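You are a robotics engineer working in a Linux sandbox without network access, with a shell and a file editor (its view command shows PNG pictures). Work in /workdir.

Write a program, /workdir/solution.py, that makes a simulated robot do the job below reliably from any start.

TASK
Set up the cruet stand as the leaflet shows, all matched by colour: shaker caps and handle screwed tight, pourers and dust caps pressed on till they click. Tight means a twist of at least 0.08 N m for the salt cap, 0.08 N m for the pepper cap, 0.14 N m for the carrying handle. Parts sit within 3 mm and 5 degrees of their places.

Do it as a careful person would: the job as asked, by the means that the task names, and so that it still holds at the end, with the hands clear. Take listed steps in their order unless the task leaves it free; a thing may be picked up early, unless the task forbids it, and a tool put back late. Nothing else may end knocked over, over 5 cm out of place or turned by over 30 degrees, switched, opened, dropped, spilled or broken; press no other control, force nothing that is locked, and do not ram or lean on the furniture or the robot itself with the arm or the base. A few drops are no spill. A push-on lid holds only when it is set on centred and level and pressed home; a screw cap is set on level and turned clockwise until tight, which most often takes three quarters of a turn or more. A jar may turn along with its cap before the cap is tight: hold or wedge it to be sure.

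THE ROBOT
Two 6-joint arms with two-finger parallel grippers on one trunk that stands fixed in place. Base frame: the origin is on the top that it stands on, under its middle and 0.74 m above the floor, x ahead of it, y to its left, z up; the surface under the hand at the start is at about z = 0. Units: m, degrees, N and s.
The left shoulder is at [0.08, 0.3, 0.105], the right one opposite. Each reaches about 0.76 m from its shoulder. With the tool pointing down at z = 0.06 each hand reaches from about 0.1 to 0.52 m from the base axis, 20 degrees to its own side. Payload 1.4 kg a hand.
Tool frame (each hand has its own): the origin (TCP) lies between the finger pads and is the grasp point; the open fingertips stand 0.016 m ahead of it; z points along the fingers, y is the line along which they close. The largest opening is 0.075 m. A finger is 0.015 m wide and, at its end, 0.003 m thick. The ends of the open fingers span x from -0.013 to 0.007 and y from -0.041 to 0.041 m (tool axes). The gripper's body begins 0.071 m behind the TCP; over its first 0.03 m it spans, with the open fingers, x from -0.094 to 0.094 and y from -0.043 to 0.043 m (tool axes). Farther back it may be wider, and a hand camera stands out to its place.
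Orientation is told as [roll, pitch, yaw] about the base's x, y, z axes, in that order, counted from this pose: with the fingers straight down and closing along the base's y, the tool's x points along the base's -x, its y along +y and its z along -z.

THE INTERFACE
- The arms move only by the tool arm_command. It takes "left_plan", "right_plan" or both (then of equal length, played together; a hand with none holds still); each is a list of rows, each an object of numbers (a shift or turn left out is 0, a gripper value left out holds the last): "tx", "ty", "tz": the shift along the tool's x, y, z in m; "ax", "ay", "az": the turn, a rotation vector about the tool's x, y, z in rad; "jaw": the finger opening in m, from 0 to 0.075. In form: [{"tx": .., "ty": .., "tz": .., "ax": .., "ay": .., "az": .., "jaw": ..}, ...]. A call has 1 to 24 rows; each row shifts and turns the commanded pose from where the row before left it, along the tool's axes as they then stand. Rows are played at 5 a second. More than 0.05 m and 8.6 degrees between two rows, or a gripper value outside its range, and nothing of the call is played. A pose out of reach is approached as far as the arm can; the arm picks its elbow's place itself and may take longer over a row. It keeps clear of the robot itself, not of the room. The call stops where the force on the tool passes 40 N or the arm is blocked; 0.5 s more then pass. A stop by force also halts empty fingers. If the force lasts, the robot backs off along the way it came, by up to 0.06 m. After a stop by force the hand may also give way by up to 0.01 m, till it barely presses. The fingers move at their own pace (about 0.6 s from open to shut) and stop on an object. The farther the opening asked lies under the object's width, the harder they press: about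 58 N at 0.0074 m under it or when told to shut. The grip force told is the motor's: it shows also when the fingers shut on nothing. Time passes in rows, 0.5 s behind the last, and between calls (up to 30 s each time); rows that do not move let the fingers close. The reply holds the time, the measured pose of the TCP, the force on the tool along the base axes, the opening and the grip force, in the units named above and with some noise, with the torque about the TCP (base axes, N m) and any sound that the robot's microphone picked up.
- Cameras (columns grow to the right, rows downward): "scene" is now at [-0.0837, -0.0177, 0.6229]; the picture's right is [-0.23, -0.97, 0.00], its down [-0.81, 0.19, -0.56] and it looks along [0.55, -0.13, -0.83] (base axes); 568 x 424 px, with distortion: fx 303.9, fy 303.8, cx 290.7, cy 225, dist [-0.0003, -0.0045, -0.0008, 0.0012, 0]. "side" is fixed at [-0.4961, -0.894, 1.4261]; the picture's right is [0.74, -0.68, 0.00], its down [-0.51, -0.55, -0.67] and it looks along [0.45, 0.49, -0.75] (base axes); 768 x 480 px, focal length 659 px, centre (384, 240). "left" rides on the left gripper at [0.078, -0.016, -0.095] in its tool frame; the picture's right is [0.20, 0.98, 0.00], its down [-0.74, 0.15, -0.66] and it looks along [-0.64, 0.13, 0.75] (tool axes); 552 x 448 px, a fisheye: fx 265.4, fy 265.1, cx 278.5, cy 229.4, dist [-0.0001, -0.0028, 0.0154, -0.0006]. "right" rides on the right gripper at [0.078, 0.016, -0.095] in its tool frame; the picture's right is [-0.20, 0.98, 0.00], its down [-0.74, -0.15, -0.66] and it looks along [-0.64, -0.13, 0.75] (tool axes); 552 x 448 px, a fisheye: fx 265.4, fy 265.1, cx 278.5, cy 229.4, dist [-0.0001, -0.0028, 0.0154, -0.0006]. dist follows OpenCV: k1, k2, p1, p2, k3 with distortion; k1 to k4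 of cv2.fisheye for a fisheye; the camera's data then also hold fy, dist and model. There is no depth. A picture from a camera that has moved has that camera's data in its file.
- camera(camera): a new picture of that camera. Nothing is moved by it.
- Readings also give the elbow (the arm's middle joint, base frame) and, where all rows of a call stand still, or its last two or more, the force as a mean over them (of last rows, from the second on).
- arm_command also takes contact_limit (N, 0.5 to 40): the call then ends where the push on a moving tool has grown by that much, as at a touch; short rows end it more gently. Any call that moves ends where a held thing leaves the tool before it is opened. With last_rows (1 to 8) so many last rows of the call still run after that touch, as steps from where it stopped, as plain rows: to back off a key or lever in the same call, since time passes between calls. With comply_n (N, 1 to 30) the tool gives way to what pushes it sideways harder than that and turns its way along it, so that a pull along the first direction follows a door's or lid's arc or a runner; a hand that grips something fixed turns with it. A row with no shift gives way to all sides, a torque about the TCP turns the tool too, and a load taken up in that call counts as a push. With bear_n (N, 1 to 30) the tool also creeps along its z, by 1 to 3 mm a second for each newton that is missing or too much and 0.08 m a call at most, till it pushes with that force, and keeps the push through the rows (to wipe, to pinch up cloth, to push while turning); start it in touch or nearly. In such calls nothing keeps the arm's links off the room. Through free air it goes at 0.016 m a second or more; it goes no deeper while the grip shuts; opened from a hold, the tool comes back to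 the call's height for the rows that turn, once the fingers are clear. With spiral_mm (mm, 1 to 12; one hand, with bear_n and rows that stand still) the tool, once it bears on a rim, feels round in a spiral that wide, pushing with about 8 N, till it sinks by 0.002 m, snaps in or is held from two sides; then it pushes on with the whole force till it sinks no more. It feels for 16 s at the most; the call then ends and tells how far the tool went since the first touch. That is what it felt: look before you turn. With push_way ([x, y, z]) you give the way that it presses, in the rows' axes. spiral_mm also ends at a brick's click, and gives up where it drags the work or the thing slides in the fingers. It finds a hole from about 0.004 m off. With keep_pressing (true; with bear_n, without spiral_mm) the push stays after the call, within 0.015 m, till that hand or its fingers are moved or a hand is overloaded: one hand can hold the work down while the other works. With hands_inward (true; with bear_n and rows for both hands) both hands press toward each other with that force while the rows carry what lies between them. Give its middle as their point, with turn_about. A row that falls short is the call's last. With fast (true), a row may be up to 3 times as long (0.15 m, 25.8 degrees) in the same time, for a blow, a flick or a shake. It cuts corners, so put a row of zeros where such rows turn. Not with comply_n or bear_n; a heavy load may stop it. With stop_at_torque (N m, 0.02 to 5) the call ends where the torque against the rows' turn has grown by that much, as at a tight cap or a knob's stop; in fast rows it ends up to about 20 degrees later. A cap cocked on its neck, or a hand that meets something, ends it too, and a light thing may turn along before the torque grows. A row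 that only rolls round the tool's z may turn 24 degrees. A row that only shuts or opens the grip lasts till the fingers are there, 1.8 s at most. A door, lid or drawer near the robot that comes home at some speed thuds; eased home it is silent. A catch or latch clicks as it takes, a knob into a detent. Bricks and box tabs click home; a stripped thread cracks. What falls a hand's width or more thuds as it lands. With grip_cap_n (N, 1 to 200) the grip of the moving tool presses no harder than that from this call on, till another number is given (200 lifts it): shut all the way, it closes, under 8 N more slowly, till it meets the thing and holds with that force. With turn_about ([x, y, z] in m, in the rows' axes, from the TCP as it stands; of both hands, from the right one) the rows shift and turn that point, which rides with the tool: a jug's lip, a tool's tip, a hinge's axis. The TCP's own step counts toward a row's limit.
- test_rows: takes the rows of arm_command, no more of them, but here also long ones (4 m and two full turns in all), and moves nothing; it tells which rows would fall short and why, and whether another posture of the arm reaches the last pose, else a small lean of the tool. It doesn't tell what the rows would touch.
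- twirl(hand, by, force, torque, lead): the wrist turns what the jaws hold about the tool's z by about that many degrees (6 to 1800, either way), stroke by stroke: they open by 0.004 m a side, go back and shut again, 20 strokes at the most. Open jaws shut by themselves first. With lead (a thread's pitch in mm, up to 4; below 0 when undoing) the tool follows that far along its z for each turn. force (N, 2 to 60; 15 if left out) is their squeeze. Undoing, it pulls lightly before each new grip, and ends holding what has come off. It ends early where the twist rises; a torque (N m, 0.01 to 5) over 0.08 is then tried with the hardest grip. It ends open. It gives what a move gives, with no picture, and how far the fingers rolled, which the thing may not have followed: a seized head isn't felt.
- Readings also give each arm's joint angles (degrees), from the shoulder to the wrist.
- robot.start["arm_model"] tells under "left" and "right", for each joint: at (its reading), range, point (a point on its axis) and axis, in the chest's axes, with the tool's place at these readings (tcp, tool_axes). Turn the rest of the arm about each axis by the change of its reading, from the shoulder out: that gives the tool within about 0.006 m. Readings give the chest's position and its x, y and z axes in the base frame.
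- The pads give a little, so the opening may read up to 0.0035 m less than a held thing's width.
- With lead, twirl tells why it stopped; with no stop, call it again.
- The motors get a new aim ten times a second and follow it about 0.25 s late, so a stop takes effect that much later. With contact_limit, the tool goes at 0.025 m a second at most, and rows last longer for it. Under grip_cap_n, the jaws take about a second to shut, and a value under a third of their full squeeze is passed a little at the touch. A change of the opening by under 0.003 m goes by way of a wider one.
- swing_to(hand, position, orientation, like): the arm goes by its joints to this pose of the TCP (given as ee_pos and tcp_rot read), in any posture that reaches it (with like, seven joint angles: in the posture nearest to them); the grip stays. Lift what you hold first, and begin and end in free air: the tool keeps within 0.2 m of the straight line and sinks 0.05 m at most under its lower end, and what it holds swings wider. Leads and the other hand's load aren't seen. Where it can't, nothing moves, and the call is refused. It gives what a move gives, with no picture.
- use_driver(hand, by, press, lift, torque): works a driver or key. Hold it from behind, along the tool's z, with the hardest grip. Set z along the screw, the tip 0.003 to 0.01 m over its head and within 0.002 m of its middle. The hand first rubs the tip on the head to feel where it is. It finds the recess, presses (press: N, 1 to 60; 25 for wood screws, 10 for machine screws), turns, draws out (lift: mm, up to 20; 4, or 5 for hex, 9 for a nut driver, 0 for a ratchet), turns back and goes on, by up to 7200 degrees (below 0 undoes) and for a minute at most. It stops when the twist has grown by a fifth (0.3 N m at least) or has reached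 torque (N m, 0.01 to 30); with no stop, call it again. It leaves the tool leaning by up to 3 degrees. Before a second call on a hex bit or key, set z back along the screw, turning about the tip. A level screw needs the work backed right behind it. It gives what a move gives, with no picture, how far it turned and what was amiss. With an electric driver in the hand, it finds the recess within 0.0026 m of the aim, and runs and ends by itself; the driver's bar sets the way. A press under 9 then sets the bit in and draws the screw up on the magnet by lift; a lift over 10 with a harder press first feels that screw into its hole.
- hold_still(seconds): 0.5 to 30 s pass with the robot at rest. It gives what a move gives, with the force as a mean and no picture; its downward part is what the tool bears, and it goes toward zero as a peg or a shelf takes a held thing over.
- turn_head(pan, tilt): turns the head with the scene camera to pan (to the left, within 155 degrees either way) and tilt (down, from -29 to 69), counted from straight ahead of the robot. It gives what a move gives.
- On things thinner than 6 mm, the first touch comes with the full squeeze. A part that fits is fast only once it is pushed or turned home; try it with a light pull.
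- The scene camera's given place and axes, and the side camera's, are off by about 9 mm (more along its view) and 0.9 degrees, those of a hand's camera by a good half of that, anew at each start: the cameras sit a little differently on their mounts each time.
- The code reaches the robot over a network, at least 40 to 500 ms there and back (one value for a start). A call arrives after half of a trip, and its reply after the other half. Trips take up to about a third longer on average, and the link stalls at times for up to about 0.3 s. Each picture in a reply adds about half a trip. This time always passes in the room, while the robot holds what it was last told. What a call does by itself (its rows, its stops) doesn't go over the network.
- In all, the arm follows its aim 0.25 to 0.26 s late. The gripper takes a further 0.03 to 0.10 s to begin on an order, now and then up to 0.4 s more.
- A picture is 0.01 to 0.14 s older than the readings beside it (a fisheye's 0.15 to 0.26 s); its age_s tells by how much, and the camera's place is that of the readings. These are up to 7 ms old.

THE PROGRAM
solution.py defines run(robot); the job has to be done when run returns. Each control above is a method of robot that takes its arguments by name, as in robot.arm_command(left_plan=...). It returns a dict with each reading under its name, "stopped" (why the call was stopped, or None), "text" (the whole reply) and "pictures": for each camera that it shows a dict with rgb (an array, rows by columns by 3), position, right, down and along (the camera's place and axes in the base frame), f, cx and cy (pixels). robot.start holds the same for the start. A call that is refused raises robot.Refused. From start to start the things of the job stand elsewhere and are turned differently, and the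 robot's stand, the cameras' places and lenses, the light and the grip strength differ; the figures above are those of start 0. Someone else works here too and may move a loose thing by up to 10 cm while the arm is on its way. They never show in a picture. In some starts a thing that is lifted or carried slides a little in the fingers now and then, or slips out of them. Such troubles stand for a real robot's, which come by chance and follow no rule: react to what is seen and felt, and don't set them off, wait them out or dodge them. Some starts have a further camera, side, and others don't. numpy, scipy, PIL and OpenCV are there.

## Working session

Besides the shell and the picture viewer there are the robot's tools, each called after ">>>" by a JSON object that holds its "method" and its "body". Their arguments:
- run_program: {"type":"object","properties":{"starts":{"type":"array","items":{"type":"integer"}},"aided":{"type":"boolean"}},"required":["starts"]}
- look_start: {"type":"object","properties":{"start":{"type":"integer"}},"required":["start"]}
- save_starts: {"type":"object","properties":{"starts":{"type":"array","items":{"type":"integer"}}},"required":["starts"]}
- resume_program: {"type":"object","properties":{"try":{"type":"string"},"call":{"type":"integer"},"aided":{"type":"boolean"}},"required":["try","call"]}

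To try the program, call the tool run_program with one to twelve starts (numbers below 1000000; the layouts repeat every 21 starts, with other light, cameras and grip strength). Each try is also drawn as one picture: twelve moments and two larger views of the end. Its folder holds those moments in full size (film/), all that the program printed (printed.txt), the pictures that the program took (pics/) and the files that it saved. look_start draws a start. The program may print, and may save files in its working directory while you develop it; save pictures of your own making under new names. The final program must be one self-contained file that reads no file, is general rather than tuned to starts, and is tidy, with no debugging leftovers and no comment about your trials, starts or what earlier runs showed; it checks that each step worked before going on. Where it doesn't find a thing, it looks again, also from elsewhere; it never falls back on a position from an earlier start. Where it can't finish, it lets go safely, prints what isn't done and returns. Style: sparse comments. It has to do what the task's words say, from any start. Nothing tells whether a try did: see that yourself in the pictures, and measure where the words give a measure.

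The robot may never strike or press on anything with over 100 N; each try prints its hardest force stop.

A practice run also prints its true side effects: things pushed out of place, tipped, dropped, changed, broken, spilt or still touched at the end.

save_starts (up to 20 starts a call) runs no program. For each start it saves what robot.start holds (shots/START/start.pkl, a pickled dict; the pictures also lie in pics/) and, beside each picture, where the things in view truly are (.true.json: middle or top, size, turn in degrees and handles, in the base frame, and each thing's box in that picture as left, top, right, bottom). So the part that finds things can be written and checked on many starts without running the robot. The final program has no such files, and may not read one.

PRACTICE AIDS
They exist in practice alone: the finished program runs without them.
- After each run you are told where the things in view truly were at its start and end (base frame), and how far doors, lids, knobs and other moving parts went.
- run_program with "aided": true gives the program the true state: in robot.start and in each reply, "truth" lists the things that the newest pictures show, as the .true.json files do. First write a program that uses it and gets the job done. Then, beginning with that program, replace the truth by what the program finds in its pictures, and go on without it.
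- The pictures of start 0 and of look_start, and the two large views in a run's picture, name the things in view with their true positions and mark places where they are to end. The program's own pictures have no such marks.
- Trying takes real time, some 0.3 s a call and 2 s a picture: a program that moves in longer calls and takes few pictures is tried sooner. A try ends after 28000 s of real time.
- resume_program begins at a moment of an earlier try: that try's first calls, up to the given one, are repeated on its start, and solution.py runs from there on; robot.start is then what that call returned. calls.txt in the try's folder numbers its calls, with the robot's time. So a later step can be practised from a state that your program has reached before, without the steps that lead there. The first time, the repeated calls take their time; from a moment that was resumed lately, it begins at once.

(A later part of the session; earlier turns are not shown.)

```bash
cd /workdir; cat src/arm.py src/bench.py
```

```text
# ---- Moving an arm

class Trouble(Exception):
    pass


def read_pose(reply, side):
    roll, pitch, yaw = reply[side + '_tcp_rot']
    return pose(reply[side + '_ee_pos'], rotz(yaw) @ roty(pitch) @ rotx(roll) @ DOWN)


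class Arm(Linkage):
    OPEN = 0.075
    STIFFNESS = vec(80, 80, 80, 10, 10, 10)
    DRAG = np.radians([0.35, 0.85, 0.85, 0.85, 0.65, 0.6])
    SAG = np.radians([0, -0.15, -0.1, 0, 0, 0])

    def __init__(self, bench, side):
        start = bench.robot.start
        chest = pose(start['chest position'], np.array(start['chest axes']).T)
        chain = Chain(start['arm_model'][side], chest)
        super().__init__(bench.belief, chain, chain.ik(read_pose(start, side))[0])
        self.bench, self.side, self.width = bench, side, start[side + '_width']
        self.outward = np.sign(chain.foot[1])
        self.lag = self.DRAG * (1, 1, 1, -1, 1, 1)
        self.aim, self.load, self.grip = None, None, None
        self.played, self.caution, self.ahead = 0, 0.007, []
        self.camera = Body(self.belief)
        self.mount = inv(read_pose(start, side)) @ Picture(start['pictures'][side]).given
        self.camera.put(self.pose() @ self.mount, spread(4, 4, 0.35, 0.35), self)
        self.fingers = [Body(self.belief, finger_shape(sign), 'finger') for sign in (1, -1)]
        self.take(start)

    def take(self, reply):
        self.moved_to(self.chain.ik(read_pose(reply, self.side))[0])
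        self.width, self.joints = reply[self.side + '_width'], list(reply[self.side + '_joint angles'])
        for finger, sign in zip(self.fingers, (1, -1)):
            finger.carrier, finger.local = self, pose((0, sign * self.width / 2, 0))

    def hand_balls(self, jaw):
        finger = FINGER_BALLS + (0, jaw / 2, 0, 0)
        lens, root = self.camera.local[:3, 3] - 0.011 * self.camera.local[:3, 2], vec(-0.015, 0, -0.125)
        stalk = [(*(root + s * (lens - root)), 0.008) for s in (0.2, 0.35, 0.5, 0.65, 0.8)]
        return np.vstack([finger, finger * (1, -1, 1, 1), PALM_BALLS, stalk, (*lens, 0.019)])

    def link_balls(self, q):
        _, p, axes = self.chain.frames(q)
        back = unit(np.cross(p[..., 3, :] - p[..., 2, :], axes[..., 2, :]))
        centres = [p[..., 1, :] + s * (p[..., 2, :] - p[..., 1, :]) for s in (0.2, 0.4, 0.6, 0.8, 1)]
        centres += [p[..., 2, :] + s * (p[..., 3, :] - p[..., 2, :]) + 0.05 * (1 - s) * back for s in (0.17, 0.34, 0.5, 0.67, 0.84, 1)]
        centres += [(p[..., 3, :] + p[..., 4, :]) / 2 - 0.035 * axes[..., 4, :], p[..., 4, :] - 0.058 * axes[..., 4, :]]
        return np.stack(centres, -2), vec(45, 42, 42, 48, 55, 50, 42, 40, 38, 38, 44, 42, 46) / 1000

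    def balls(self, q):
        hand, (centres, radii) = self.hand_balls(self.width), self.link_balls(q)
        return np.vstack([np.c_[apply(self.chain.fk(q), hand[:, :3]), hand[:, 3]], np.c_[centres, radii]])

    def freedom(self, q, jaw):
        """How far the postures are from where the robot holds the hand off its shoulder, or has the wrist right above it."""
        T, points, _ = self.chain.frames(q - self.error(self.q))
        hand = self.hand_balls(jaw)[::-1]
        hand = np.vstack([hand[:24], hand[24::3]])
        P, foot = apply(T, hand[:, :3]), self.chain.foot
        shoulder = np.stack([points[:, 1], (points[:, 1] + foot) / 2 - 0.028 * UP], 1)
        low = (FOOTING.distance(P.reshape(-1, 3) - foot).reshape(len(q), -1) - hand[:, 3]).min(1) - 0.025
        room = np.minimum(low, ball_gap(P, hand[:, 3], shoulder, vec(0.048, 0.048))) - self.caution
        return np.minimum(room, norm((points[:, 4] - foot)[:, :2], axis=1) - 0.03)

    def call(self, name, **arguments):
        reply = self.bench.call(name, **arguments)
        self.caution += 0.002 * ("robot's body" in reply['text'])
        if reply['stopped'] or 'out of reach' in reply['text']:
            self.aim = None
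        if self.load and self.width < 0.002:
            raise Trouble(f'the {self.load.name} slipped out of the fingers')
        return reply

    def anchor(self):
        """Rows count from the commanded pose, which creeps and which only a swing sets to a known value."""
        T = self.chain.fk(self.chain.limited(self.q + self.bias(self.q)))
        R = T[:3, :3] @ DOWN
        angles = np.degrees([np.arctan2(R[2, 1], R[2, 2]), -np.arcsin(R[2, 0]), np.arctan2(R[1, 0], R[0, 0])])
        try:
            self.bench.call('swing_to', hand=self.side, position=T[:3, 3].tolist(), orientation=angles.tolist(), like=self.joints)
        except Trouble:
            T = self.chain.fk(self.q)
        self.aim, self.played = T, 0

    def play(self, commands, push=0.0):
        if self.aim is None or self.played > 12 and not push:
            self.anchor()
        rows, self.played = [], self.played + 1
        for T in self.chain.fk(self.chain.limited(np.array(commands))):
            distance, angle = gap(self.aim, T)
            for left in range(int(max(distance / 0.049, angle / 8.5)) + 1, 0, -1):
                step = between(self.aim, T, 1 / left)
                E = inv(self.aim) @ step
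                rows.append(dict(zip(('tx', 'ty', 'tz', 'ax', 'ay', 'az'), np.r_[E[:3, 3], logm(E[:3, :3])].tolist())))
                self.aim = step
        for k in range(0, len(rows), 24):
            reply = self.call('arm_command', **{self.side + '_plan': rows[k:k + 24]})
            if self.aim is None:
                break
        return reply

    def bias(self, q, push=0.0, at=None):
        """How far the joints must be commanded ahead to bear the load and to press down with push at a tool point."""
        T = self.chain.fk(q)
        torque = np.zeros(6)
        if self.load:
            torque += self.load.weight * self.chain.jacobian(q, apply(T @ self.load.local, self.load.shape.middle))[2]
        if push:
            torque -= push * self.chain.jacobian(q, apply(T, at))[2]
        return self.SAG + torque / self.STIFFNESS

    def commands(self, postures, push=0.0, at=None):
        readings = np.array([q - self.error(q) for q in postures])
        moving = np.clip(np.diff([self.q, *readings], axis=0) / np.radians(0.15), -1, 1)
        return [q + self.DRAG * m + self.bias(q, push, at) for q, m in zip(readings, moving)]

    def pace(self, path, speed):
        """The path cut into rows, gently started and ended."""
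        T = self.chain.fk(path)
        steps = [max(gap(a, b)[0] / 0.04, gap(a, b)[1] / 7, np.degrees(np.abs(d).max()) / 10) for a, b, d in zip(T, T[1:], np.diff(path, axis=0))]
        done = np.r_[0, np.cumsum(steps)] + 1e-9 * np.arange(len(path))
        count = int(done[-1] / speed) + 3
        rate = np.minimum(np.minimum(np.arange(count), np.arange(count)[::-1]) + 1, 3) / 3
        return np.stack([np.interp(np.cumsum(rate) / rate.sum() * done[-1], done, joint) for joint in path.T], 1)

    def follow(self, paths, speed=1.0, push=0.0, at=None):
        commands = self.commands(np.vstack([self.pace(path, speed) for path in paths]), push, at)
        return self.play(commands + commands[-1:], push)

    def solve(self, T):
        q, margin = self.chain.ik(T)
        if margin < 0:
            raise Trouble(f'the {self.side} hand cannot reach there')
        return q

    def eased(self, goals):
        """Postures for those of the goals that can be reached, with the tool leaned outward as little as that takes."""
        found = []
        for T in goals:
            axis = np.cross(unit((T[:3, 3] - self.chain.foot) * (1, 1, 0)), UP)
            q, margins = self.chain.ik(pose(T[:3, 3], [expm(axis * np.radians(a)) @ T[:3, :3] for a in range(0, 70, 2)]))
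            found += list(q[margins > 1.5][:1])
        return found

    def lifted(self, q, dz):
        """The posture in which the shoulder alone has raised the load by dz."""
        foot = apply(self.chain.fk(q), self.load.local[:3, 3])
        return q + np.eye(6)[1] * dz / self.chain.jacobian(q, foot)[2, 1]

    def line(self, goal, start=None):
        start = self.pose() if start is None else start
        path, margins = self.chain.ik(np.array([between(start, goal, s) for s in np.linspace(0, 1, 9)]))
        if margins[1:].min() < min(0.3, margins[0]):
            raise Trouble(f'the {self.side} hand cannot reach there')
        return path

    def glide(self, goal, speed=0.3, **options):
        return self.follow([self.line(goal)], speed, **options)

    def pass_through(self, goals, speed):
        postures = self.eased(goals)
        if postures:
            self.follow([np.array([self.posture(), *postures])], speed)

    def ease(self):
        """Take the strain off the joints but for a light push, so that nothing is pulled out of its seat."""
        rest = self.q + self.bias(self.q, 1.5, np.zeros(3))
        start = rest if self.aim is None else self.chain.ik(self.aim)[0]
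        self.play(np.linspace(start, rest, 5)[1:], True)

    def set_jaw(self, jaw, force=200):
        self.call('arm_command', **{self.side + '_plan': [{'jaw': float(min(jaw, self.OPEN))}]}, grip_cap_n=force)

    def settle(self, goal, at, tolerance=0.0005):
        """Work the joints past their friction until the tool point at is level with where the goal posture has it."""
        goal = goal - self.error(goal)
        J = self.chain.jacobian(goal, apply(self.chain.fk(goal), at))
        way = vec(1, 1, 1, -1, 1, 1)
        lag, moving, wanted = self.lag, np.ones(6, bool), goal
        for _ in range(7):
            rest = self.q + self.bias(self.q)
            end = np.where(moving, wanted + self.bias(goal) + lag, rest)
            back = np.where(moving, end - way * (2 * self.DRAG + np.radians(0.8)), rest)
            self.play([back] * 3 + [back + (end - back) * s for s in (1 / 3, 2 / 3, 1, 1)])
            lag[:] = np.clip(lag + 0.7 * moving * np.clip(wanted - self.q, -0.01, 0.01), -0.028, 0.028)
            miss = (goal - self.q) * (1, 0, 1, 1, 1, 1)
            off = J[:2] @ miss
            if np.degrees(norm(J[3:] @ miss)) > 1.2:
                moving, wanted = np.ones(6, bool), goal
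            elif norm(off) < tolerance:
                break
            else:
                fix = np.zeros(6)
                fix[3:5] = np.linalg.lstsq(J[:2, 3:5], off, rcond=0.1)[0]
                moving, wanted = np.abs(fix) * norm(J[:2], axis=0) > 0.6 * tolerance, self.q + fix
            tolerance *= 1.07
        return norm(off)


# ---- The robot at its table: looking, and finding free ways

class Bench:
    CEILING = 0.235

    def __init__(self, robot):
        self.robot, self.belief, self.arms = robot, Belief(), []
        self.arms = [Arm(self, side) for side in ('left', 'right')]
        self.head = Body(self.belief)
        self.board = Body(self.belief, board_shape(), 'board')
        self.base = Body(self.belief, base_shape(), 'base')
        self.base.colour = WHITE
        self.things, self.views = [], []
        self.ceiling, self.clicks = self.CEILING, 0
        self.random = np.random.default_rng(0)

    def call(self, name, **arguments):
        try:
            reply = getattr(self.robot, name)(**arguments)
        except self.robot.Refused as refusal:
            raise Trouble(f'{name} was refused: {refusal}') from None
        heard = str(reply.get('heard'))
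        self.clicks += heard.count('snap') + heard.count('click') - heard.count('pop')
        for arm in self.arms if name != 'camera' else ():
            arm.take(reply)
        return reply

    def other(self, arm):
        return self.arms[arm is self.arms[0]]

    def scene(self):
        return [body for body in [self.board, self.base] + self.things if body.known()]

    def on_board(self, P, margin=0.0):
        return np.all(np.abs(apply(inv(self.board.pose()), P)[..., :2]) < vec(0.165, 0.43) - margin, -1)

    def floor(self, P, shape=None):
        """The height of the table, the board or the base under each point of a shape."""
        if not self.board.known():
            return np.full(P.shape[:-1], BOARD_TOP)
        on_base = np.all(np.abs(apply(inv(self.base.pose()), P)[..., :2]) < (0.075, 0.1), -1) & (shape is not self.base.shape)
        return self.board.pose()[2, 3] + BOARD_TOP * self.on_board(P) + BASE_TOP * on_base

    def resting(self, shape, R, point):
        """The pose of a shape that is turned by R and let down with its middle over the point."""
        T = pose(point - R @ shape.middle, R)
        P = apply(T, shape.corners)
        return raised(T, np.max(self.floor(P, shape) - P[:, 2]))

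    def turn_head(self, pan, tilt):
        self.call('turn_head', pan=pan, tilt=tilt)
        self.head.local = None

    def views_from(self, *arms):
        """New pictures from the hands' cameras and, for None, from the head's."""
        time.sleep(0.35)
        pictures = []
        for arm in arms:
            name = arm.side if arm else 'scene'
            pictures.append(Picture(self.call('camera', camera=name)['pictures'][name]))
            if arm:
                arm.moved_to(arm.chain.ik(pictures[-1].given @ inv(arm.mount))[0])
            elif not self.head.known():
                self.head.put(pictures[-1].given, spread(7, 8, 0.7, 0.7))
        return [self.view(picture, arm) for picture, arm in zip(pictures, arms)]

    def view(self, picture, arm):
        shapes = [(PALM, a.pose()) for a in self.arms] + [(f.shape, f.pose()) for a in self.arms for f in a.fingers]
        shapes += [(MAST, np.eye(4))] + [(PEDESTAL, pose(a.chain.foot)) for a in self.arms]
        balls = []
        for a in self.arms:
            rest = a.balls(a.posture())[2 * len(FINGER_BALLS) + len(PALM_BALLS):]
            balls += [rest[6:] if a is arm else rest + (0, 0, 0, 0.002), [(*(a.chain.foot - (0, 0, z)), 0.058) for z in (0, 0.06)]]
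        return View(picture, arm.camera if arm else self.head, shapes, np.vstack(balls))

    def look(self, *cameras, thing=None, guesses=()):
        """Correct the estimate by new pictures. Of the guesses at where a thing has got to, the one that fits best is taken."""
        views = self.views_from(*cameras)
        before, best = self.belief.save(), None
        for guess in (None, *guesses):
            self.belief.restore(before)
            if guess:
                thing.put(*guess)
            sightings = self.agree(views)
            score = quality([s for s in sightings if s.body is thing])
            if best is None or score > best[0] + 0.03:
                best = score, sightings, self.belief.save()
            trace('      guess', thing and thing.name, '%.2f' % score, level=2)
            if best[0] > 0.7:
                break
        self.belief.restore(best[2])
        self.keep(views)
        return best[1]

    def agree(self, views):
        """Align with the views; where one does not fit, doubt the arm that took it and then leave it out."""
        before = self.belief.save()
        for doubt in (0.6, 2.0, None):
            sightings = self.belief.align(views, self.scene(), self.scene())
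            poor = [v for v in views if quality([s for s in sightings if s.view is v]) < 0.36]
            if not poor:
                return sightings
            self.belief.restore(before)
            for view in poor if doubt else ():
                (view.camera.carrier or view.camera).loosen(spread(4, 4, 1, 1) * doubt)
        views = [v for v in views if v not in poor]
        return self.belief.align(views, self.scene(), self.scene())

    def keep(self, views):
        for view in views:
            view.freeze(self.board)
        self.views = (self.views + views)[-8:]

    def clearance(self, arm, q, jaw, moved=(), spare=(), now=True):
        """Least distance of the arm at each posture from everything, and the same with some grace for what may be near.
        Unless it is for now, the hand counts as empty and the other arm as parked."""
        hand, (links, link_radii), T = arm.hand_balls(jaw), arm.link_balls(q), arm.chain.fk(q)
        if arm.load and now:
            hand = np.vstack([np.c_[apply(arm.load.local, arm.load.skin), np.zeros(len(arm.load.skin))], hand])
        P = np.concatenate([apply(T, hand[:, :3]), links], 1)
        radii = np.r_[hand[:, 3], link_radii]
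        hard = P[..., 2] - radii
        hard[:, :len(hand)] -= self.ceiling
        soft = hard + 0.012
        poses = dict(moved)
        obstacles = [(b.shape, poses.get(b, b.pose()), b in spare or b is self.board) for b in self.scene() if b in poses or not b.rides_on(arm)]
        obstacles += [(MAST, np.eye(4), False)] + [(PEDESTAL, pose(a.chain.foot), False) for a in self.arms]
        for shape, M, near in obstacles:
            L = (P - M[:3, 3]) @ M[:3, :3]
            close = np.all((L > shape.low - 0.03 - radii[:, None]) & (L < shape.high + 0.03 + radii[:, None]), -1)
            if shape is PEDESTAL and np.allclose(M[:3, 3], arm.chain.foot):
                close[:, len(hand):] = False
            d = shape.distance(L[close]) - np.broadcast_to(radii, close.shape)[close]
            hard[close], soft[close] = np.minimum(hard[close], d), np.minimum(soft[close], d + 0.008 * near)
        rest = [(P[:, :len(hand):3], radii[:len(hand):3], links[:, :8], link_radii[:8]),
                (P[:, len(hand) - 1:len(hand)], radii[len(hand) - 1:len(hand)], links[:, :9], link_radii[:9])]
        other, some = self.other(arm), (radii > 0.0065) | (np.arange(len(radii)) % 4 == 0)
        for posture in [other.posture()] + other.ahead if now else [self.rest_posture(other)]:
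            balls = other.balls(posture)
            balls = np.vstack([balls[:2 * len(FINGER_BALLS):5], balls[2 * len(FINGER_BALLS):]])
            rest.append((P[:, some], radii[some] + 0.022, balls[None, :, :3], balls[:, 3]))
        apart, freedom = np.min([ball_gap(*pair) for pair in rest], 0).clip(max=0.03), arm.freedom(q, jaw)
        return np.min([hard.min(1), apart, freedom], 0), np.min([soft.min(1), apart, freedom + 0.008], 0)

    def exits(self, arm, q):
        """Postures above and behind q, by which a way may leave it or reach it."""
        T = arm.chain.fk(q)
        back = unit((arm.chain.foot - T[:3, 3]) * (1, 1, 0))
        shifts = [rise * UP + retreat * back for rise in (0.03, 0.06, 0.1, 0.15, 0.2) for retreat in (0, 0.06, 0.12)]
        return arm.eased([pose(shift) @ T for shift in shifts + [-0.05 * T[:3, 2], 0.05 * back]])

    def route(self, arm, goal, widening=0.2):
        """The shortest way to the goal posture, through a net of postures, that keeps clear of everything."""
        ends, jaw = np.array([arm.posture(), goal]), arm.width
        tips, room = arm.chain.fk(ends)[:, :3, 3], self.clearance(arm, ends, jaw)[0]
        most_tilt = arm.load and tilt_of(arm.chain.fk(ends) @ arm.load.local).max() + 27

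        def free(q):
            T = arm.chain.fk(q)
            away = norm(T[:, None, :3, 3] - tips, axis=2) + 0.1 * np.abs(q[:, None] - ends).max(2)
            clear = self.clearance(arm, q, jaw)[0] >= np.minimum((np.minimum(room, 0.012) - 0.002 + widening * away).min(1), 0.02)
            return clear & (tilt_of(T @ arm.load.local) <= most_tilt) if arm.load else clear

        share = self.random.uniform(-0.2, 1.2, (120, 1))
        high = ends[0] + share * (goal - ends[0]) + self.random.normal(0, 0.25, (120, 6))
        high[:, 1:4] = np.radians(self.random.uniform((-50, 50, 10), (25, 125, 85), (120, 3)))
        stops = np.vstack([*self.exits(arm, ends[0]), *self.exits(arm, goal), high[arm.chain.margin(high) > 5]])
        stops = np.vstack([ends, stops[free(stops)][:70]])
        P = arm.chain.fk(stops)[:, :3, 3]
        lengths = norm(P[:, None] - P, axis=2) + 0.05 * np.abs(stops[:, None] - stops).sum(2) + 0.03
        legs = {}
        for _ in range(500):
            before, way, here = dijkstra(lengths, indices=1, return_predecessors=True)[1], [], 0
            while here != 1:
                there = before[here]
                if there < 0:
                    return self.route(arm, goal, widening / 3) if widening > 0.03 else None
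                if (here, there) not in legs:
                    steps = np.abs(stops[there] - stops[here]) @ vec(0.5, 0.5, 0.5, 0.3, 0.2, 0.12) / 0.012
                    legs[here, there] = np.linspace(stops[here], stops[there], 3 + int(steps))
                    if not (free(legs[here, there][1::6]).all() and free(legs[here, there]).all()):
                        lengths[here, there] = lengths[there, here] = 0
                        break
                way.append(legs[here, there])
                here = there
            else:
                return way
        return None

    def open_to(self, arm, jaw):
        if abs(jaw - arm.width) > 0.003:
            if self.clearance(arm, arm.posture()[None], jaw)[0][0] < 0.003:
                self.rise(arm)
            arm.set_jaw(jaw)

    def travel(self, arm, goal, insist=True):
        """Go to the goal posture; if there is no way, get the other arm out of it."""
        paths, other = self.route(arm, goal), self.other(arm)
        if paths is None and insist and not other.grip and not self.parked(other):
            self.travel(other, self.rest_posture(other), False)
            paths = self.route(arm, goal)
        if paths is None:
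            raise Trouble(f'the {arm.side} arm finds no free way')
        self.drive(arm, paths)

    def drive(self, arm, paths):
        arm.follow(paths, 0.7 if arm.load else 1.0)
        for again in (True, False):
            off = np.degrees(np.abs(arm.posture() - paths[-1][-1]).max())
            if off < 3.5:
                return
            if off > 12 or not again:
                raise Trouble(f'the {arm.side} arm was stopped on its way')
            arm.anchor()
            arm.follow([np.array([arm.posture(), paths[-1][-1]])], 0.4)

    def rise(self, arm):
        """Straight up until the fingers are above everything that may stand on the table."""
        T = arm.pose()
        arm.pass_through([raised(T, dz) for dz in np.arange(0.02, self.CEILING + 0.06 - T[2, 3], 0.02)], 1.0)

    def rest_posture(self, arm):
        return np.radians([20 * arm.outward, -32, 78, 92, 0, 0])

    def parked(self, arm):
        return np.degrees(np.abs(arm.posture() - self.rest_posture(arm)).max()) < 8

    def park(self, arm):
        if not self.parked(arm):
            self.travel(arm, self.rest_posture(arm))

    def viewpoints(self, arm, points, distance, elevation, through=(), unlike=()):
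        """The best postures from which the hand's camera sees the points, about that far and that steeply."""
        n, target, random, other = 12000, points.mean(0), self.random, self.other(arm)
        shapes = [(b.shape, inv(b.pose())) for b in self.scene() + other.fingers if b not in through] + [(PALM, inv(other.pose()))]
        own = [(f.shape, pose((0, -sign * arm.OPEN / 2, 0))) for f, sign in zip(arm.fingers, (1, -1))] + [(PALM, np.eye(4))]
        links = other.balls(other.posture())[2 * len(FINGER_BALLS) + len(PALM_BALLS):]

        def rank(q):
            T = arm.chain.fk(q)
            eyes, P = apply(T, arm.camera.local[:3, 3]), apply(inv(T), points)
            rays, way = unit(apply(inv(arm.camera.local), P)), unit(target - eyes)
            hidden = (rays[..., 2] < 0.58) | (np.abs(rays[..., 1]) > 0.71)
            for shape, M in own:
                hidden |= shape.hides(apply(M, arm.camera.local[:3, 3]), apply(M, P.reshape(-1, 3)), 0.003).reshape(hidden.shape)
            for k, point in enumerate(points):
                hidden[:, k] |= passes(point, eyes, links[:, :3], links[:, 3])
                for shape, M in shapes:
                    hidden[:, k] |= shape.hides(apply(M, point), apply(M, eyes))
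            cost = 6 * hidden.mean(1) + 2.5 * np.abs(np.log(norm(target - eyes, axis=1) / distance)) + 0.15 * np.abs(q - arm.posture()).sum(1)
            cost += ((np.degrees(np.arcsin(-way[:, 2])) - elevation) / 22) ** 2 + 4 * (1 - rays.mean(1) @ vec(0, -0.26, 0.966))
            for eye in unlike:
                cost += 4 * (way @ unit(target - eye)) ** 2
            best = np.argsort(cost)[:250]
            return q[best[self.clearance(arm, q[best], arm.OPEN)[0] > 0.02]]

        R = rotz(random.uniform(0, 360, n)) @ roty(90 + np.clip(elevation + random.normal(0, 15, n), 8, 88)) @ rotz(random.uniform(0, 360, n))
        eyes = target - R[..., 2] * distance * random.uniform(0.9, 1.8, (n, 1))
        q, margins = arm.chain.ik(pose(eyes, R @ roty(random.uniform(-35, 35, n)) @ rotx(random.uniform(-40, 5, n))) @ inv(arm.camera.local))
        q = q[margins > 5][:1200]
        for step in (6, 3, 0):
            q = rank(q)[:20] if len(q) else q
            if len(q) and step:
                near = np.repeat(q, 400 // len(q), 0)
                near += np.radians(step) * random.normal(size=near.shape)
                q = np.vstack([q, near[arm.chain.margin(near) > 5]])
        return q

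    def peer(self, arm, points, distance, elevation, **wishes):
        self.open_to(arm, arm.OPEN)
        for farther in (1, 1.2, 1.5):
            for q in self.viewpoints(arm, points, distance * farther, elevation, **wishes)[:1]:
                paths = self.route(arm, q)
                if paths:
                    self.drive(arm, paths)
                    return True
            trace('   no viewpoint', arm.side, farther)
        return False


def ball_gap(A, a, B, b):
    square = np.sum(A * A, -1)[:, :, None] + np.sum(B * B, -1)[:, None] - 2 * A @ np.swapaxes(B, 1, 2)
    return (np.sqrt(np.maximum(square, 0)) - a[:, None] - b).min((1, 2))


def around(point, radius, height=0.0):
    return point + np.vstack([circle(radius, z, n=6) for z in (-height, height)] + [np.zeros(3)])
```

```bash
cd /workdir; cat src/things.py src/plan.py src/find.py
```

```text
# ---- The parts, the ways to hold them and their seats

class Grip:
    """The part's axis, at a height, runs between the pads so far ahead of the TCP; the hand leans from that axis.
    Flats repeat with a period and square up when gripped. In mm and degrees."""

    def __init__(self, height, lean, cost, width, period=0, ahead=13, span=None):
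        self.lean, self.cost, self.period = lean, cost, period
        self.height, self.width, self.ahead, self.span = vec(height, width, ahead, span or width) / 1000

    def tools(self, azimuths):
        return tool_pose(self.height * UP, np.asarray(azimuths, float), self.lean) @ pose(-self.ahead * UP)

    def azimuths(self):
        return np.arange(0, 360, self.period or 15)

    def opening(self, spare):
        return min(self.span + spare, Arm.OPEN)


def grips(heights, leans, best, *rest, cost=0.0, **options):
    return [Grip(h, lean, cost + 0.3 * k + abs(lean - best) / 50, *rest, **options) for k, h in enumerate(heights) for lean in leans]


STEEP = (-40, -30, -15, 0, 10, 20, 30, 40, 50)
ASKEW = (-135, -125, -110, -90, -70, -55, 60, 75, 90, 110, 125, 135, 150, 180, -150)
KINDS = {
    'shaker': (shaker_shape, grips((28, 34), STEEP, 10, 38, 90) + grips((30,), ASKEW, 90, 38, 90, 5, cost=2), 1.0, 40),
    'cruet': (cruet_shape, grips((55, 66), STEEP, 10, 46, 90) + grips((55,), ASKEW, 90, 46, 90, 5, cost=2), 1.5, 45),
    'cap': (cap_shape, grips((6, 8), STEEP, 10, 35) + grips((8,), ASKEW, 90, 35, ahead=12, cost=2), 0.1, 25),
    'pourer': (pourer_shape, grips((21, 23), STEEP, 10, 26) + grips((20,), ASKEW, 90, 26, ahead=11, cost=2), 0.1, 25),
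    'dust cap': (dust_cap_shape, grips((8, 11), STEEP, 10, 15) + grips((11,), ASKEW, 90, 15, cost=2), 0.0, 20),
    'handle': (handle_shape, grips((100, 85), (60, 70, 80, 90), 70, 7.8, ahead=9) + grips((100, 80, 65, 50), (70, 80, 90, -90), 70, 7.8, cost=1)
               + grips((176,), range(-30, 71, 10), 30, 6, 180, 0, 52, cost=1), 0.8, 50)}

SEATED_GRIPS = {'cap': grips((6,), (0, 10, 20, 30), 10, 35), 'pourer': grips((35,), STEEP, 10, 10.7, span=26),
                'handle': grips((105, 95), (70, 80), 75, 7.8, ahead=5, span=14)}
RING_GRIPS = grips((176,), (20, 30, 40, 50, 60), 30, 6, 180, -4, 52)


class Thing(Body):
    def __init__(self, belief, name, kind, colour):
        make, self.grips, self.weight, self.squeeze = KINDS[kind]
        super().__init__(belief, make(colour), name)
        self.kind, self.colour, self.tried = kind, colour, []
        self.fit, self.good = 0.0, 0.42 if kind == 'handle' else 0.52
        self.symmetry = {'shaker': 90, 'cruet': 90, 'handle': 180}.get(kind, 0)
        rings = [circle(half[0], z, middle, 8) if is_round else rectangle(*half[:2], z, middle)
                 for middle, half, is_round in self.shape.blocks
                 for z in np.linspace(middle[2] - half[2], middle[2] + half[2], 2 + int(half[2] / 0.01))]
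        self.skin = np.vstack(rings)

    def attitudes(self, step):
        """The turns in which it can rest: upright first, then on its side and on its head."""
        side = rotx(92) if self.kind == 'handle' else roty(90)
        upright = [rotz(yaw) for yaw in range(0, self.symmetry or 1, step)]
        return upright + [rotz(yaw) @ side for yaw in range(0, 360, step)] + [roty(180)] * ('cap' in self.kind)


class Seat:
    """Where a part belongs on its host, how deep it goes in and how high it rests until it is fastened, in mm."""

    def __init__(self, thing, host, at, depth, rest=0, pitch=0, snaps=False):
        self.thing, self.host, self.local = thing, host, pose(np.divide(at, 1000))
        self.depth, self.rest, self.pitch = vec(depth, rest, pitch) / 1000
        self.snaps, self.done, self.stuck, self.turned = snaps, False, False, 0.0

    def pose(self):
        return self.host.pose() @ self.local

    def miss(self):
        """Where the part is, counted from its seat."""
        return inv(self.pose()) @ self.thing.pose()

    def height(self):
        return self.miss()[2, 3]

    def level(self, height=None):
        """The pose on the seat's axis at a height, by default the part's own, turned as the part is."""
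        M = self.miss()
        yaw = yaw_of(M) - (wrap(yaw_of(M), 90) if self.thing.symmetry == 90 else 0)
        return self.pose() @ pose((M[2, 3] if height is None else height) * UP, rotz(yaw))

    def entered(self):
        if not self.thing.known() or not self.host.known():
            return False
        M = self.miss()
        return -0.003 < M[2, 3] < self.depth - 0.002 and norm(M[:2, 3]) < 0.003 and tilt_of(M) < 8


# ---- Choosing a grasp

STANDOFF = 0.04
SPARE = 0.019


def backed(T, distance):
    return T @ pose(-distance * UP)


def rotation(deg):
    return pose(R=rotz(deg))


def rate(bench, arm, thing, T, holds, jaw, lift, leeway=0.0):
    """The cost of holding the thing at pose T by each of the holds; inf where that can't be done."""
    tools = T @ holds
    q, margins = arm.chain.ik(np.stack([tools, backed(tools, STANDOFF), raised(tools, lift)]))
    cost = np.full(len(tools), np.inf)
    ok = np.flatnonzero((margins[0] > 3 - leeway) & (margins.min(0) > 2 - leeway))
    if len(ok):
        there = bench.clearance(arm, q[:2, ok].reshape(-1, 6), jaw, {thing: T}, [thing], False)
        above = bench.clearance(arm, q[2, ok], jaw, {thing: raised(T, lift)}, [thing], False)
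        hard, soft = [np.minimum(a.reshape(2, -1).min(0), b) for a, b in zip(there, above)]
        strain = 1.5 * ramp(margins.min(0)[ok], 10, 2) + 0.3 * np.abs(q[0, ok, 4]) + 0.15 * np.abs(q[0, ok, 5])
        cost[ok] = np.where(hard > 0.0008 - 0.002 * leeway, strain + 4 * ramp(soft, 0.016, 0.002) ** 2 + 3 * ramp(hard, 0.0008, -0.002), np.inf)
    return cost


def best_hold(bench, arm, grip, thing, T, spare, lift):
    """The least cost of holding the thing at pose T by the grip, and that hold in the thing's frame."""
    azimuths = grip.azimuths()
    if grip.period == 180:
        azimuths = np.add.outer(azimuths, (0, -20, 20, -35, 35)).ravel()
    elif not grip.period:
        azimuths = azimuths + np.degrees(np.arctan2(T[2, 1], T[2, 0]))
    cost = rate(bench, arm, thing, T, grip.tools(azimuths), grip.opening(spare), lift)
    cost += np.abs(wrap(azimuths, grip.period)) / 30 if grip.period else 0
    return cost.min() + 3 * ramp(norm(T[:2, 3] - arm.chain.foot[:2]), 0.5, 0.8), grip.tools(azimuths[cost.argmin()])


def best_spin(bench, arm, T, lift):
    """How the held thing is best turned about its axis to be set down at T."""
    thing = arm.load
    flat = thing.symmetry == 90 or thing.symmetry == 180 and tilt_of(T) > 45
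    spins = rotation(np.arange(0, 360, thing.symmetry if flat else 7.5))
    cost = rate(bench, arm, thing, T, spins @ inv(thing.local), arm.grip.opening(0.012), lift, 1.5)
    if cost.min() == np.inf:
        raise Trouble(f'the {thing.name} cannot be set down as it is held')
    return spins[cost.argmin()]


def ways_to_hold(bench, thing, grips):
    ways = [(grip.cost + 1.5 * thing.tried.count((arm, grip)), arm, grip) for arm in bench.arms for grip in grips]
    return sorted(ways, key=lambda way: way[0])


def plan_grasp(bench, thing, grips, goal=None, lift=0.0):
    """The cheapest arm, grip and hold by which to take the thing and, if there is a goal, to set it down there."""
    best = (np.inf,)
    for cost, arm, grip in ways_to_hold(bench, thing, grips):
        if cost < best[0]:
            pick, hold = best_hold(bench, arm, grip, thing, thing.pose(), SPARE, 0.03)
            cost += pick
            if cost < best[0] and goal is not None:
                cost += best_hold(bench, arm, grip, thing, goal, 0.012, lift)[0]
            if cost < best[0]:
                best = cost, arm, grip, hold
    return best[1:]


def free_places(bench, thing, attitudes):
    """Poses in which the thing can rest on the board: for each attitude, the freest place before each arm."""
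    spots = np.c_[grid(0.39, 0.03), np.zeros(27 ** 2)]
    spots = apply(bench.board.pose(), spots[(np.abs(spots[:, 0] + 0.02) < 0.11) & (np.abs(spots[:, 1]) > 0.1)])
    for R in attitudes:
        poses = np.array([bench.resting(thing.shape, R, spot) for spot in spots])
        P = apply(poses, thing.skin).reshape(-1, 3)
        room = [b.shape.distance(apply(inv(b.pose()), P)) for b in bench.scene() if b not in (thing, bench.board)]
        room += [norm((P - apply(bench.board.pose(), vec(x, y, 0) / 1000))[:, :2], axis=1) - 0.016 for x, y in HOLDERS]
        room = np.where(bench.on_board(P, 0.015), np.min(room, 0), -1).reshape(len(spots), -1).min(1)
        for arm in bench.arms:
            worth = np.minimum(room, 0.07) - 0.15 * np.abs(norm(spots[:, :2] - arm.chain.foot[:2], axis=1) - 0.3)
            worth[np.sign(spots[:, 1] - bench.board.pose()[1, 3]) != arm.outward] = -1
            if room[worth.argmax()] > 0.02:
                yield poses[worth.argmax()]


def plan_regrasp(bench, thing, goal, lift):
    """The first of the cheapest series of moves, by way of free places, that gets the thing to the goal."""
    ways, places = ways_to_hold(bench, thing, thing.grips), list(free_places(bench, thing, thing.attitudes(30)))
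    own = np.array([way[0] for way in ways]) + 4

    def costs(T, spare=SPARE, height=0.03):
        return np.array([best_hold(bench, arm, grip, thing, T, spare, height)[0] for _, arm, grip in ways])

    there, last = np.array([costs(T) for T in places]).reshape(-1, len(ways)), costs(goal, 0.012, lift)
    onward = last
    for _ in range(3):
        total = there + (there + own + onward).min(1, keepdims=True)
        onward = np.minimum(last, total.min(0, initial=np.inf))
    total = total + own + costs(thing.pose())
    if total.min(initial=np.inf) == np.inf:
        raise Trouble(f'the {thing.name} cannot be grasped where it lies')
    place, way = np.unravel_index(total.argmin(), total.shape)
    _, arm, grip = ways[way]
    return arm, grip, best_hold(bench, arm, grip, thing, thing.pose(), SPARE, 0.03)[1], places[place]


def plan_stroke(bench, seat, grips):
    """The arm, grip and tool pose (from the seat, at no height) that begin the longest clockwise stroke, and its angle."""
    best = (0,)
    for cost, arm, grip in ways_to_hold(bench, seat.thing, grips):
        holds = grip.tools(yaw_of(seat.miss()) * bool(grip.period) - np.arange(0, 360, 10))
        costs = np.tile(rate(bench, arm, seat.thing, seat.level(), inv(rotation(yaw_of(seat.miss()))) @ holds, grip.opening(SPARE), 0.0), 2)
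        for start in (0, 1, 17, 18, 19, 35) if grip.period else range(36):
            run = costs[start:start + (5 if grip.period else 20)]
            count = np.argmin(np.r_[run < 4.5, False])
            worth = count > 1 and 10 + count - 2 * cost - 2 * run[:count].mean() - abs(wrap(start, 18)) * bool(grip.period)
            if worth > best[0]:
                best = worth, arm, grip, holds[start], 10 * (count - 1)
    if len(best) == 1:
        raise Trouble(f'there is no room to turn the {seat.thing.name}')
    return best[1:]


# ---- Finding the things

def blueness(s):
    """From -1 to 1, whether what the outline encloses is blue rather than black."""
    picture, rim, depth = s.view.picture, s.colours != PLAIN, max(2, s.body.girth * s.scale / 4)
    inner, outer = [np.log(picture.sample((s.uv + d * s.n)[None, rim], picture.rgb)[0] + 8) @ vec(-1, 0, 1) for d in (-depth, depth)]
    return 2 * ramp(np.percentile(inner, 80) - 0.5 * np.median(outer), 0.25, 0.5) - 1


def uprightness(s):
    """From -1 to 1, whether a shaker cap shows its six holes if its top is turned to the camera, and none if it is not."""
    picture, T = s.view.picture, inv(s.view.pose()) @ s.body.pose()
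    facing = -unit(T[:3, 3]) @ T[:3, 2]
    rings = circle(0.0068, 0.016 * (facing > 0), n=36) + np.c_[grid(1, 0.5), np.zeros(25)][:, None] / s.scale
    waves = np.abs(np.fft.rfft(np.log(picture.sample(picture.project(apply(T, rings)), picture.rgb).sum(-1) + 30))) / 18
    holes = ramp(np.max(waves[:, 6] - waves[:, [4, 5, 7, 8]].mean(1)), 0.01, 0.04)
    return np.sign(facing) * ramp(abs(facing), 0.3, 0.6) * ramp(s.scale, 350, 800) * (2 * holes - 1)


def likeness(s):
    thing = s.body
    value = s.support if thing.carrier.name != 'board' else 0.55 * s.support + 0.45 * s.contrast
    if thing.colour in (BLUE, DARK) and np.any(s.colours != PLAIN):
        value += 0.3 * min(blueness(s) * (1 if thing.colour == BLUE else -1), 0)
    return value + (0.15 * uprightness(s) if thing.kind == 'cap' else 0)


def peaks(response, radii, count, least):
    """The highest spots of a half-resolution image, as pixels of the full one."""
    rows, columns = np.indices(response.shape)
    for _ in range(count):
        row, column = np.unravel_index(response.argmax(), response.shape)
        if response[row, column] > least:
            yield 2.0 * vec(column, row), response[row, column]
        response = response * (np.hypot(rows - row, columns - column) > radii[row, column])


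class Finder:
    def __init__(self, bench, seats):
        self.bench, self.belief, self.base = bench, bench.belief, bench.base
        self.seats = {seat.thing: seat for seat in seats}
        self.things = sorted(self.seats, key=lambda thing: (thing.kind == 'handle', -thing.girth))
        self.sure, self.fresh = set(), list(bench.arms)

    def update(self, *suspects):
        """Look round until each thing has been seen well, by the head and then by a hand."""
        bench = self.bench
        bench.views = []
        for thing in self.things:
            thing.loosen(spread(1.5, 0, 0, 2) * (thing.carrier is bench.board))
            if not thing.known() or thing in suspects and not self.seats[thing].entered():
                self.sure.discard(thing)
                thing.fit = 0.0
        for camera in self.vantages():
            self.examine(bench.views_from(camera)[0], camera is not None)
            unsure = [thing for thing in self.things if thing not in self.sure and (thing.kind == 'handle' or not thing.known())]
            bench.ceiling = max([thing.shape.high[2] + 0.033 for thing in unsure], default=0)
        for thing in self.things:
            if thing not in self.sure and thing.fit < thing.good:
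                thing.local = None
        bench.ceiling = max([thing.shape.high[2] + 0.033 for thing in self.things if not thing.known()], default=0)
        bench.turn_head(0, 60)

    def lost(self):
        return [thing for thing in [self.base] + self.things if not thing.known()]

    def vantages(self):
        bench = self.bench
        for pan in (0, -45, 45):
            if not pan or self.lost():
                bench.turn_head(pan, 60)
                yield None
        while self.fresh and self.base.known():
            arm = self.fresh.pop(0)
            for offset, distance in (((0, 0.12, 0.03), 0.34), ((-0.06, 0.25, 0.03), 0.28)):
                yield from self.visit(around(apply(self.base.pose(), vec(*offset) * (1, arm.outward, 1)), 0.06), distance, 50)
        spots = [vec(x, side * y, 0.03) for x, y in ((0.25, 0.45), (0.08, 0.52), (0.2, 0.15), (0.42, 0.35), (0.42, 0.1), (0.05, 0.15)) for side in (-1, 1)]
        visits = dict.fromkeys(self.things, 0)
        while self.base.known():
            waiting = [thing for thing in self.things if thing.known() and thing not in self.sure and visits[thing] < 3]
            if self.lost() and spots and not any(thing.kind == 'handle' or thing.fit < thing.good for thing in waiting):
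                yield from self.visit(around(spots.pop(0), 0.06), 0.3, 50)
            elif waiting:
                thing = max(waiting, key=lambda thing: (thing.kind == 'handle', thing.fit < thing.good, -visits[thing]))
                eyes = [view.pose()[:3, 3] for view in bench.views[-1:] if visits[thing]]
                visits[thing] += 1
                trace('visit', thing.name, thing.centre() * 1000)
                yield from self.visit(apply(thing.pose(), thing.skin[::len(thing.skin) // 12]), 0.15 + 1.2 * thing.shape.radius, 50, through=[thing], unlike=eyes)
            else:
                break

    def visit(self, points, distance, elevation, **wishes):
        bench = self.bench
        for arm in sorted(bench.arms, key=lambda arm: norm(points.mean(0) - arm.chain.foot)):
            try:
                bench.park(bench.other(arm))
                if bench.peer(arm, points, distance, elevation, **wishes):
                    yield arm
                    return
            except Trouble as trouble:
                print(trouble)

    def examine(self, view, by_hand):
        bench, belief = self.bench, self.belief
        if not bench.views:
            self.find_base(view)
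        if not self.base.known():
            return
        seen = bench.agree([view]) or [s.judge() for s in belief.sightings([view], bench.scene(), bench.scene())]
        seen = {s.body: s for s in seen if s.share > 0.5}
        self.sure -= {body for body, s in seen.items() if not plausible(s)}
        doubtful = [thing for thing in self.things if not thing.known() or thing not in self.sure and (thing in seen or thing.fit < thing.good + 0.1)]
        guesses = [[(thing.pose(), thing.carrier)] if thing.known() else [] for thing in doubtful]
        for thing in doubtful:
            thing.local = None
        for thing, guess in zip(doubtful, guesses):
            self.search(thing, view, guess)
        for s in bench.agree([view]):
            if by_hand and s.body in self.things and s.share > 0.6 and s.body.girth * s.scale > (10 if s.body.kind == 'cap' else 6):
                if min(likeness(s), s.body.fit) > s.body.good and belief.sightings(bench.views, [s.body], bench.scene()):
                    self.sure.add(s.body)
        bench.keep([view])
        trace('examined', finder=self)

    def find_base(self, view):
        """The base is known by its white top and the colours in its pockets."""
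        bench, base, best = self.bench, self.base, (0.5, None)
        felts = [(apply(seat.local, vec(0.008, 0, 0)), seat.thing.colour) for seat in self.seats.values() if seat.host is base and not seat.pitch]
        known = [base.pose()] if base.known() else []
        for T in known + self.sketches(view, base, [rotz(yaw) for yaw in range(0, 180, 12)])[:4]:
            saved = self.belief.save()
            base.put(T, spread(8, 0.3, 0.1, 5))
            sightings = self.belief.align([view], [base], [b for b in bench.scene() if b.rides_on(base)])
            for turned in (base.pose(), base.pose() @ rotation(180)) if sightings else ():
                uv = view.picture.project(apply(inv(view.pose()) @ turned, np.array([at for at, _ in felts])))
                match = np.mean([view.picture.sample(uv[None], view.picture.colour(colour))[0, k] for k, (_, colour) in enumerate(felts)])
                best = max(best, (0.7 * sightings[0].support + 0.3 * match, turned), key=lambda pair: pair[0])
            self.belief.restore(saved)
        trace('base %.2f' % best[0])
        if best[1] is None or known and np.all(np.less(gap(known[0], best[1]), (0.008, 4))):
            return
        if not known:
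            bench.board.put(best[1] @ inv(BASE_ON_BOARD), spread(10, 0.5, 0.05, 2))
        base.put(best[1], spread(3, 0.2, 0.05, 1), bench.board)

    def search(self, thing, view, guesses):
        """Put the thing where it fits this view and the earlier ones best, if it fits anywhere."""
        bench, belief, seat = self.bench, self.belief, self.seats[thing]
        others = [b for b in self.things if b.known()]
        guesses = [(T, carrier if carrier.known() else bench.board) for T, carrier in guesses]
        if seat.host.known() and thing.tried:
            guesses.append((seat.pose() @ pose(seat.rest * UP), seat.host))
        poses = self.handle_sketches(view, thing) if thing.kind == 'handle' else self.sketches(view, thing, thing.attitudes(15))
        thing.fit, best = thing.good - 0.1, None
        for T, carrier in guesses + [(T, bench.board) for T in poses[:6]]:
            if 1.05 - self.rarity(thing, T) < thing.fit + 0.1:
                continue
            saved, sigma = belief.save(), self.doubt(thing, T) if carrier is bench.board else spread(1.5, 4, 3, 5)
            thing.put(T, sigma, carrier)
            sightings = belief.align(bench.views[-4:] + [view], [thing], bench.scene())
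            weights = [np.sqrt(min(s.w.sum(), 60)) * s.share for s in sightings]
            score = np.dot(weights, [likeness(s) for s in sightings]) / (sum(weights) + 0.3) - self.rarity(thing, thing.pose())
            trace('      try', thing.name, thing.centre() * 1000, 't%.0f' % tilt_of(thing.pose()), '%.2f' % score, np.round([likeness(s) for s in sightings], 2), level=2)
            room = min([b.shape.distance(apply(inv(b.pose()), thing.centre()[None]))[0] for b in others if b is not carrier], default=1)
            if score > thing.fit + 0.01 and room > 0:
                thing.fit, best = score, (thing.pose(), sigma, carrier)
            belief.restore(saved)
        if best:
            thing.put(*best)

    def rarity(self, thing, T):
        """How much better than any other a pose must fit: things mostly stand upright, on or beside the board."""
        off = np.abs(apply(inv(self.bench.board.pose()) @ T, thing.shape.middle)[:2]) - (0.2, 0.46)
        fallen = {'cap': (0, 0.03, 0.12, 0.12, 0.02), 'handle': (0, 0, 0.02, 0, 0)}.get(thing.kind, (0, 0.12, 0.12, 0.12, 0.08))
        return np.interp(tilt_of(T), (0, 20, 70, 130, 170), fallen) + 0.8 * norm(np.maximum(off, 0)) * (thing.kind != 'handle')

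    def doubt(self, thing, T):
        """How far off the pose of a thing that has just been found may be."""
        P, board = apply(T, thing.shape.corners), self.bench.board.pose()
        holders = apply(board, np.c_[HOLDERS, np.zeros(len(HOLDERS))] / 1000)
        if 5 < tilt_of(T) < 175:
            return spread(5, 3, 8, 10)
        uneven = np.ptp(self.bench.floor(P)) > 0.005 or norm((T[:3, 3] - holders)[:, :2], axis=1).min() < 0.015
        return spread(5, 2.5, 1, 10) if uneven else spread(5, 0.2, 0.1, 10)

    def within_reach(self, P):
        feet = np.min([norm((P - arm.chain.foot)[..., :2], axis=-1) for arm in self.bench.arms], 0)
        ahead = apply(inv(self.bench.board.pose()), P)[..., 0] if self.bench.board.known() else 0
        return (feet > 0.075) & (feet < 0.65) & (P[..., 0] > -0.05) & (np.abs(P[..., 1]) < 0.8) & (ahead < 0.155)

    def unexplained(self, view, bodies, height=0.0):
        """At half resolution: where the pixels' rays come down to a height, and which meet neither the robot nor the bodies."""
        eye = view.pose()
        rays, drop = view.picture.all_rays() @ eye[:3, :3].T, max(eye[2, 3] - height, 0.02)
        P = eye[:3, 3] + rays * (drop / np.maximum(-rays[..., 2:], drop))
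        free = view.shows(P.reshape(-1, 3), bodies).reshape(P.shape[:2])
        return P, cv2.erode(free.astype(np.float32), np.ones((3, 3)))

    def seeds(self, view, thing):
        """Pixels where the thing's colour stands out in a patch of its size."""
        family = {BLUE, DARK} if thing.colour in (BLUE, DARK) else {thing.colour}
        akin = [b for b in self.things if b.known() and b.colour in family]
        P, free = self.unexplained(view, akin, BOARD_TOP + thing.shape.middle[2])
        for seat in self.seats.values() if thing is not self.base else ():
            if seat.host is self.base and (seat.thing.colour in family or DARK in family and not seat.pitch):
                mouth = apply(inv(view.pose()) @ seat.pose(), rectangle(0.026, 0.026, seat.depth))
                cv2.fillConvexPoly(free, (view.picture.project(mouth) / 2).astype(np.int32), 0)
        colour = view.picture.colour(thing.colour)[::2, ::2] * free
        size = thing.girth * view.picture.focal[0] / np.maximum(norm(P - view.pose()[:3, 3], axis=-1), 0.05) / 2
        levels = np.array([blur(colour, 0.7 * 2 ** (k / 2)) for k in range(12)])
        level = np.clip(np.round(2 * np.log2(size / 1.2)), 0, 9).astype(int)
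        response = np.take_along_axis(levels[:-2] - levels[2:], level[None], 0)[0] * self.within_reach(P)
        return [uv for uv, _ in peaks(response, 1.5 * size, 4, 0.06)]

    def along_ray(self, view, uv, shape, R):
        eye = view.pose()
        ray, height = eye[:3, :3] @ view.picture.rays(uv), shape.middle[2]
        for _ in range(3):
            T = self.bench.resting(shape, R, eye[:3, 3] + ray * (height - eye[2, 3]) / ray[2])
            height = apply(T, shape.middle)[2]
        return T

    def sketches(self, view, thing, attitudes):
        """Resting poses in which the thing's outline roughly encloses its colour, the best first."""
        rated, others = [], [body for body in self.bench.scene() if not body.rides_on(thing)]
        for uv in self.seeds(view, thing):
            floor = self.bench.floor(around(apply(self.along_ray(view, uv, thing.shape, np.eye(3)), thing.shape.middle), 0.025))
            leaning = [rotz(yaw) @ roty(30) for yaw in range(0, 360, 45)] * int(np.ptp(floor) > 0.005 and thing is not self.base)
            kinds = {}
            for R in attitudes + leaning:
                T = self.along_ray(view, uv, thing.shape, R)
                s = Sighting(view, thing.shape, T, others)
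                if np.sum(s.colours != PLAIN) > 5 and s.share > 0.4:
                    size = thing.girth * s.scale
                    shifts = grid(0.8 * size, max(1, size / 5))
                    contrast = np.subtract(*s.place(T).colouring(shifts, max(1.5, size / 7)))
                    kinds.setdefault(round(float(tilt_of(T))), []).append((contrast.max(), uv + shifts[contrast.argmax()], R))
            for contrast, at, R in [max(kind, key=lambda sketch: sketch[0]) for kind in kinds.values()]:
                T = self.along_ray(view, at, thing.shape, R)
                rated.append((contrast - (thing is not self.base and 2 * self.rarity(thing, T)), T))
        return [T for contrast, T in sorted(rated, key=lambda sketch: -sketch[0]) if contrast > 0.15]

    def handle_sketches(self, view, thing):
        """Poses with the foot on a glinting spot amid wood, the rod along a streak and the ring on more glints, the best first."""
        picture, back, bench = view.picture, inv(view.pose()), self.bench
        P, free = self.unexplained(view, [b for b in bench.scene() if b is not bench.board], 0.018)
        L = apply(inv(bench.board.pose()), P)
        free *= (L[..., 0] < 0.145) & (norm(L[..., None, :2] - np.divide(HOLDERS, 1000), axis=-1).min(-1) > 0.017)
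        free *= blur(picture.colour(RED)[::2, ::2] + picture.colour(GREEN)[::2, ::2], 2) < 0.3
        xx, xy, yy = cv2.split(picture.texture(3)[::2, ::2])
        wood = blur(picture.colour(WOOD)[::2, ::2] * free, 6) / (blur(free, 6) + 0.1)
        glint = (xx + yy - np.hypot(xx - yy, 2 * xy)) * ramp(wood, 0.3, 0.6) * free * self.within_reach(P)
        a = np.radians(np.arange(15, 360, 30))
        ring = np.c_[0.023 * np.sin(a), 0 * a, 0.176 + 0.023 * np.cos(a)], np.c_[np.cos(a), 0 * a, -np.sin(a)]
        rod = np.outer(np.linspace(0.03, 0.145, 10), UP), np.tile(UP, (10, 1))

        def evidence(T, part, weight):
            uv, on = [picture.project(apply(back @ T, part[0] + d * part[1])) for d in (0, 1e-3)]
            across, along = picture.grain(uv, unit(on - uv)[..., ::-1] * (1, -1), 1.5)
            shown = picture.sample(uv / 2, free) * picture.covers(uv)
            return np.mean(shown * ramp(across + weight * along, 0.3 + 0.25 * weight, 0.65 + 0.25 * weight) + 0.35 * (1 - shown), -1)

        rated = []
        for uv, strength in peaks(glint, np.full(glint.shape, 7), 12, 0.25):
            for R, step in ((np.eye(3), 15), (rotx(92), 2)):
                foot = self.along_ray(view, uv, Shape().round(9.7, 9.7, 0, 18.5), R)
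                T = pose(apply(foot, 0.009 * UP) + np.c_[grid(0.004, 0.002), np.zeros(25)][:, None], rotz(np.arange(0, 360, step)) @ R)
                T = T.reshape(-1, 4, 4) @ pose(-0.009 * UP)
                worth = (0.3 + 0.7 * evidence(T, rod, -1)) * evidence(T, ring, 0.7) * ramp(strength, 0, 0.6)
                rated.append((worth.max(), T[worth.argmax()]))
        rated.sort(key=lambda sketch: -sketch[0])
        trace('      handle', [round(float(worth), 2) for worth, _ in rated[:5]], level=2, rated=rated)
        return [T for worth, T in rated if worth > 0.27]
```

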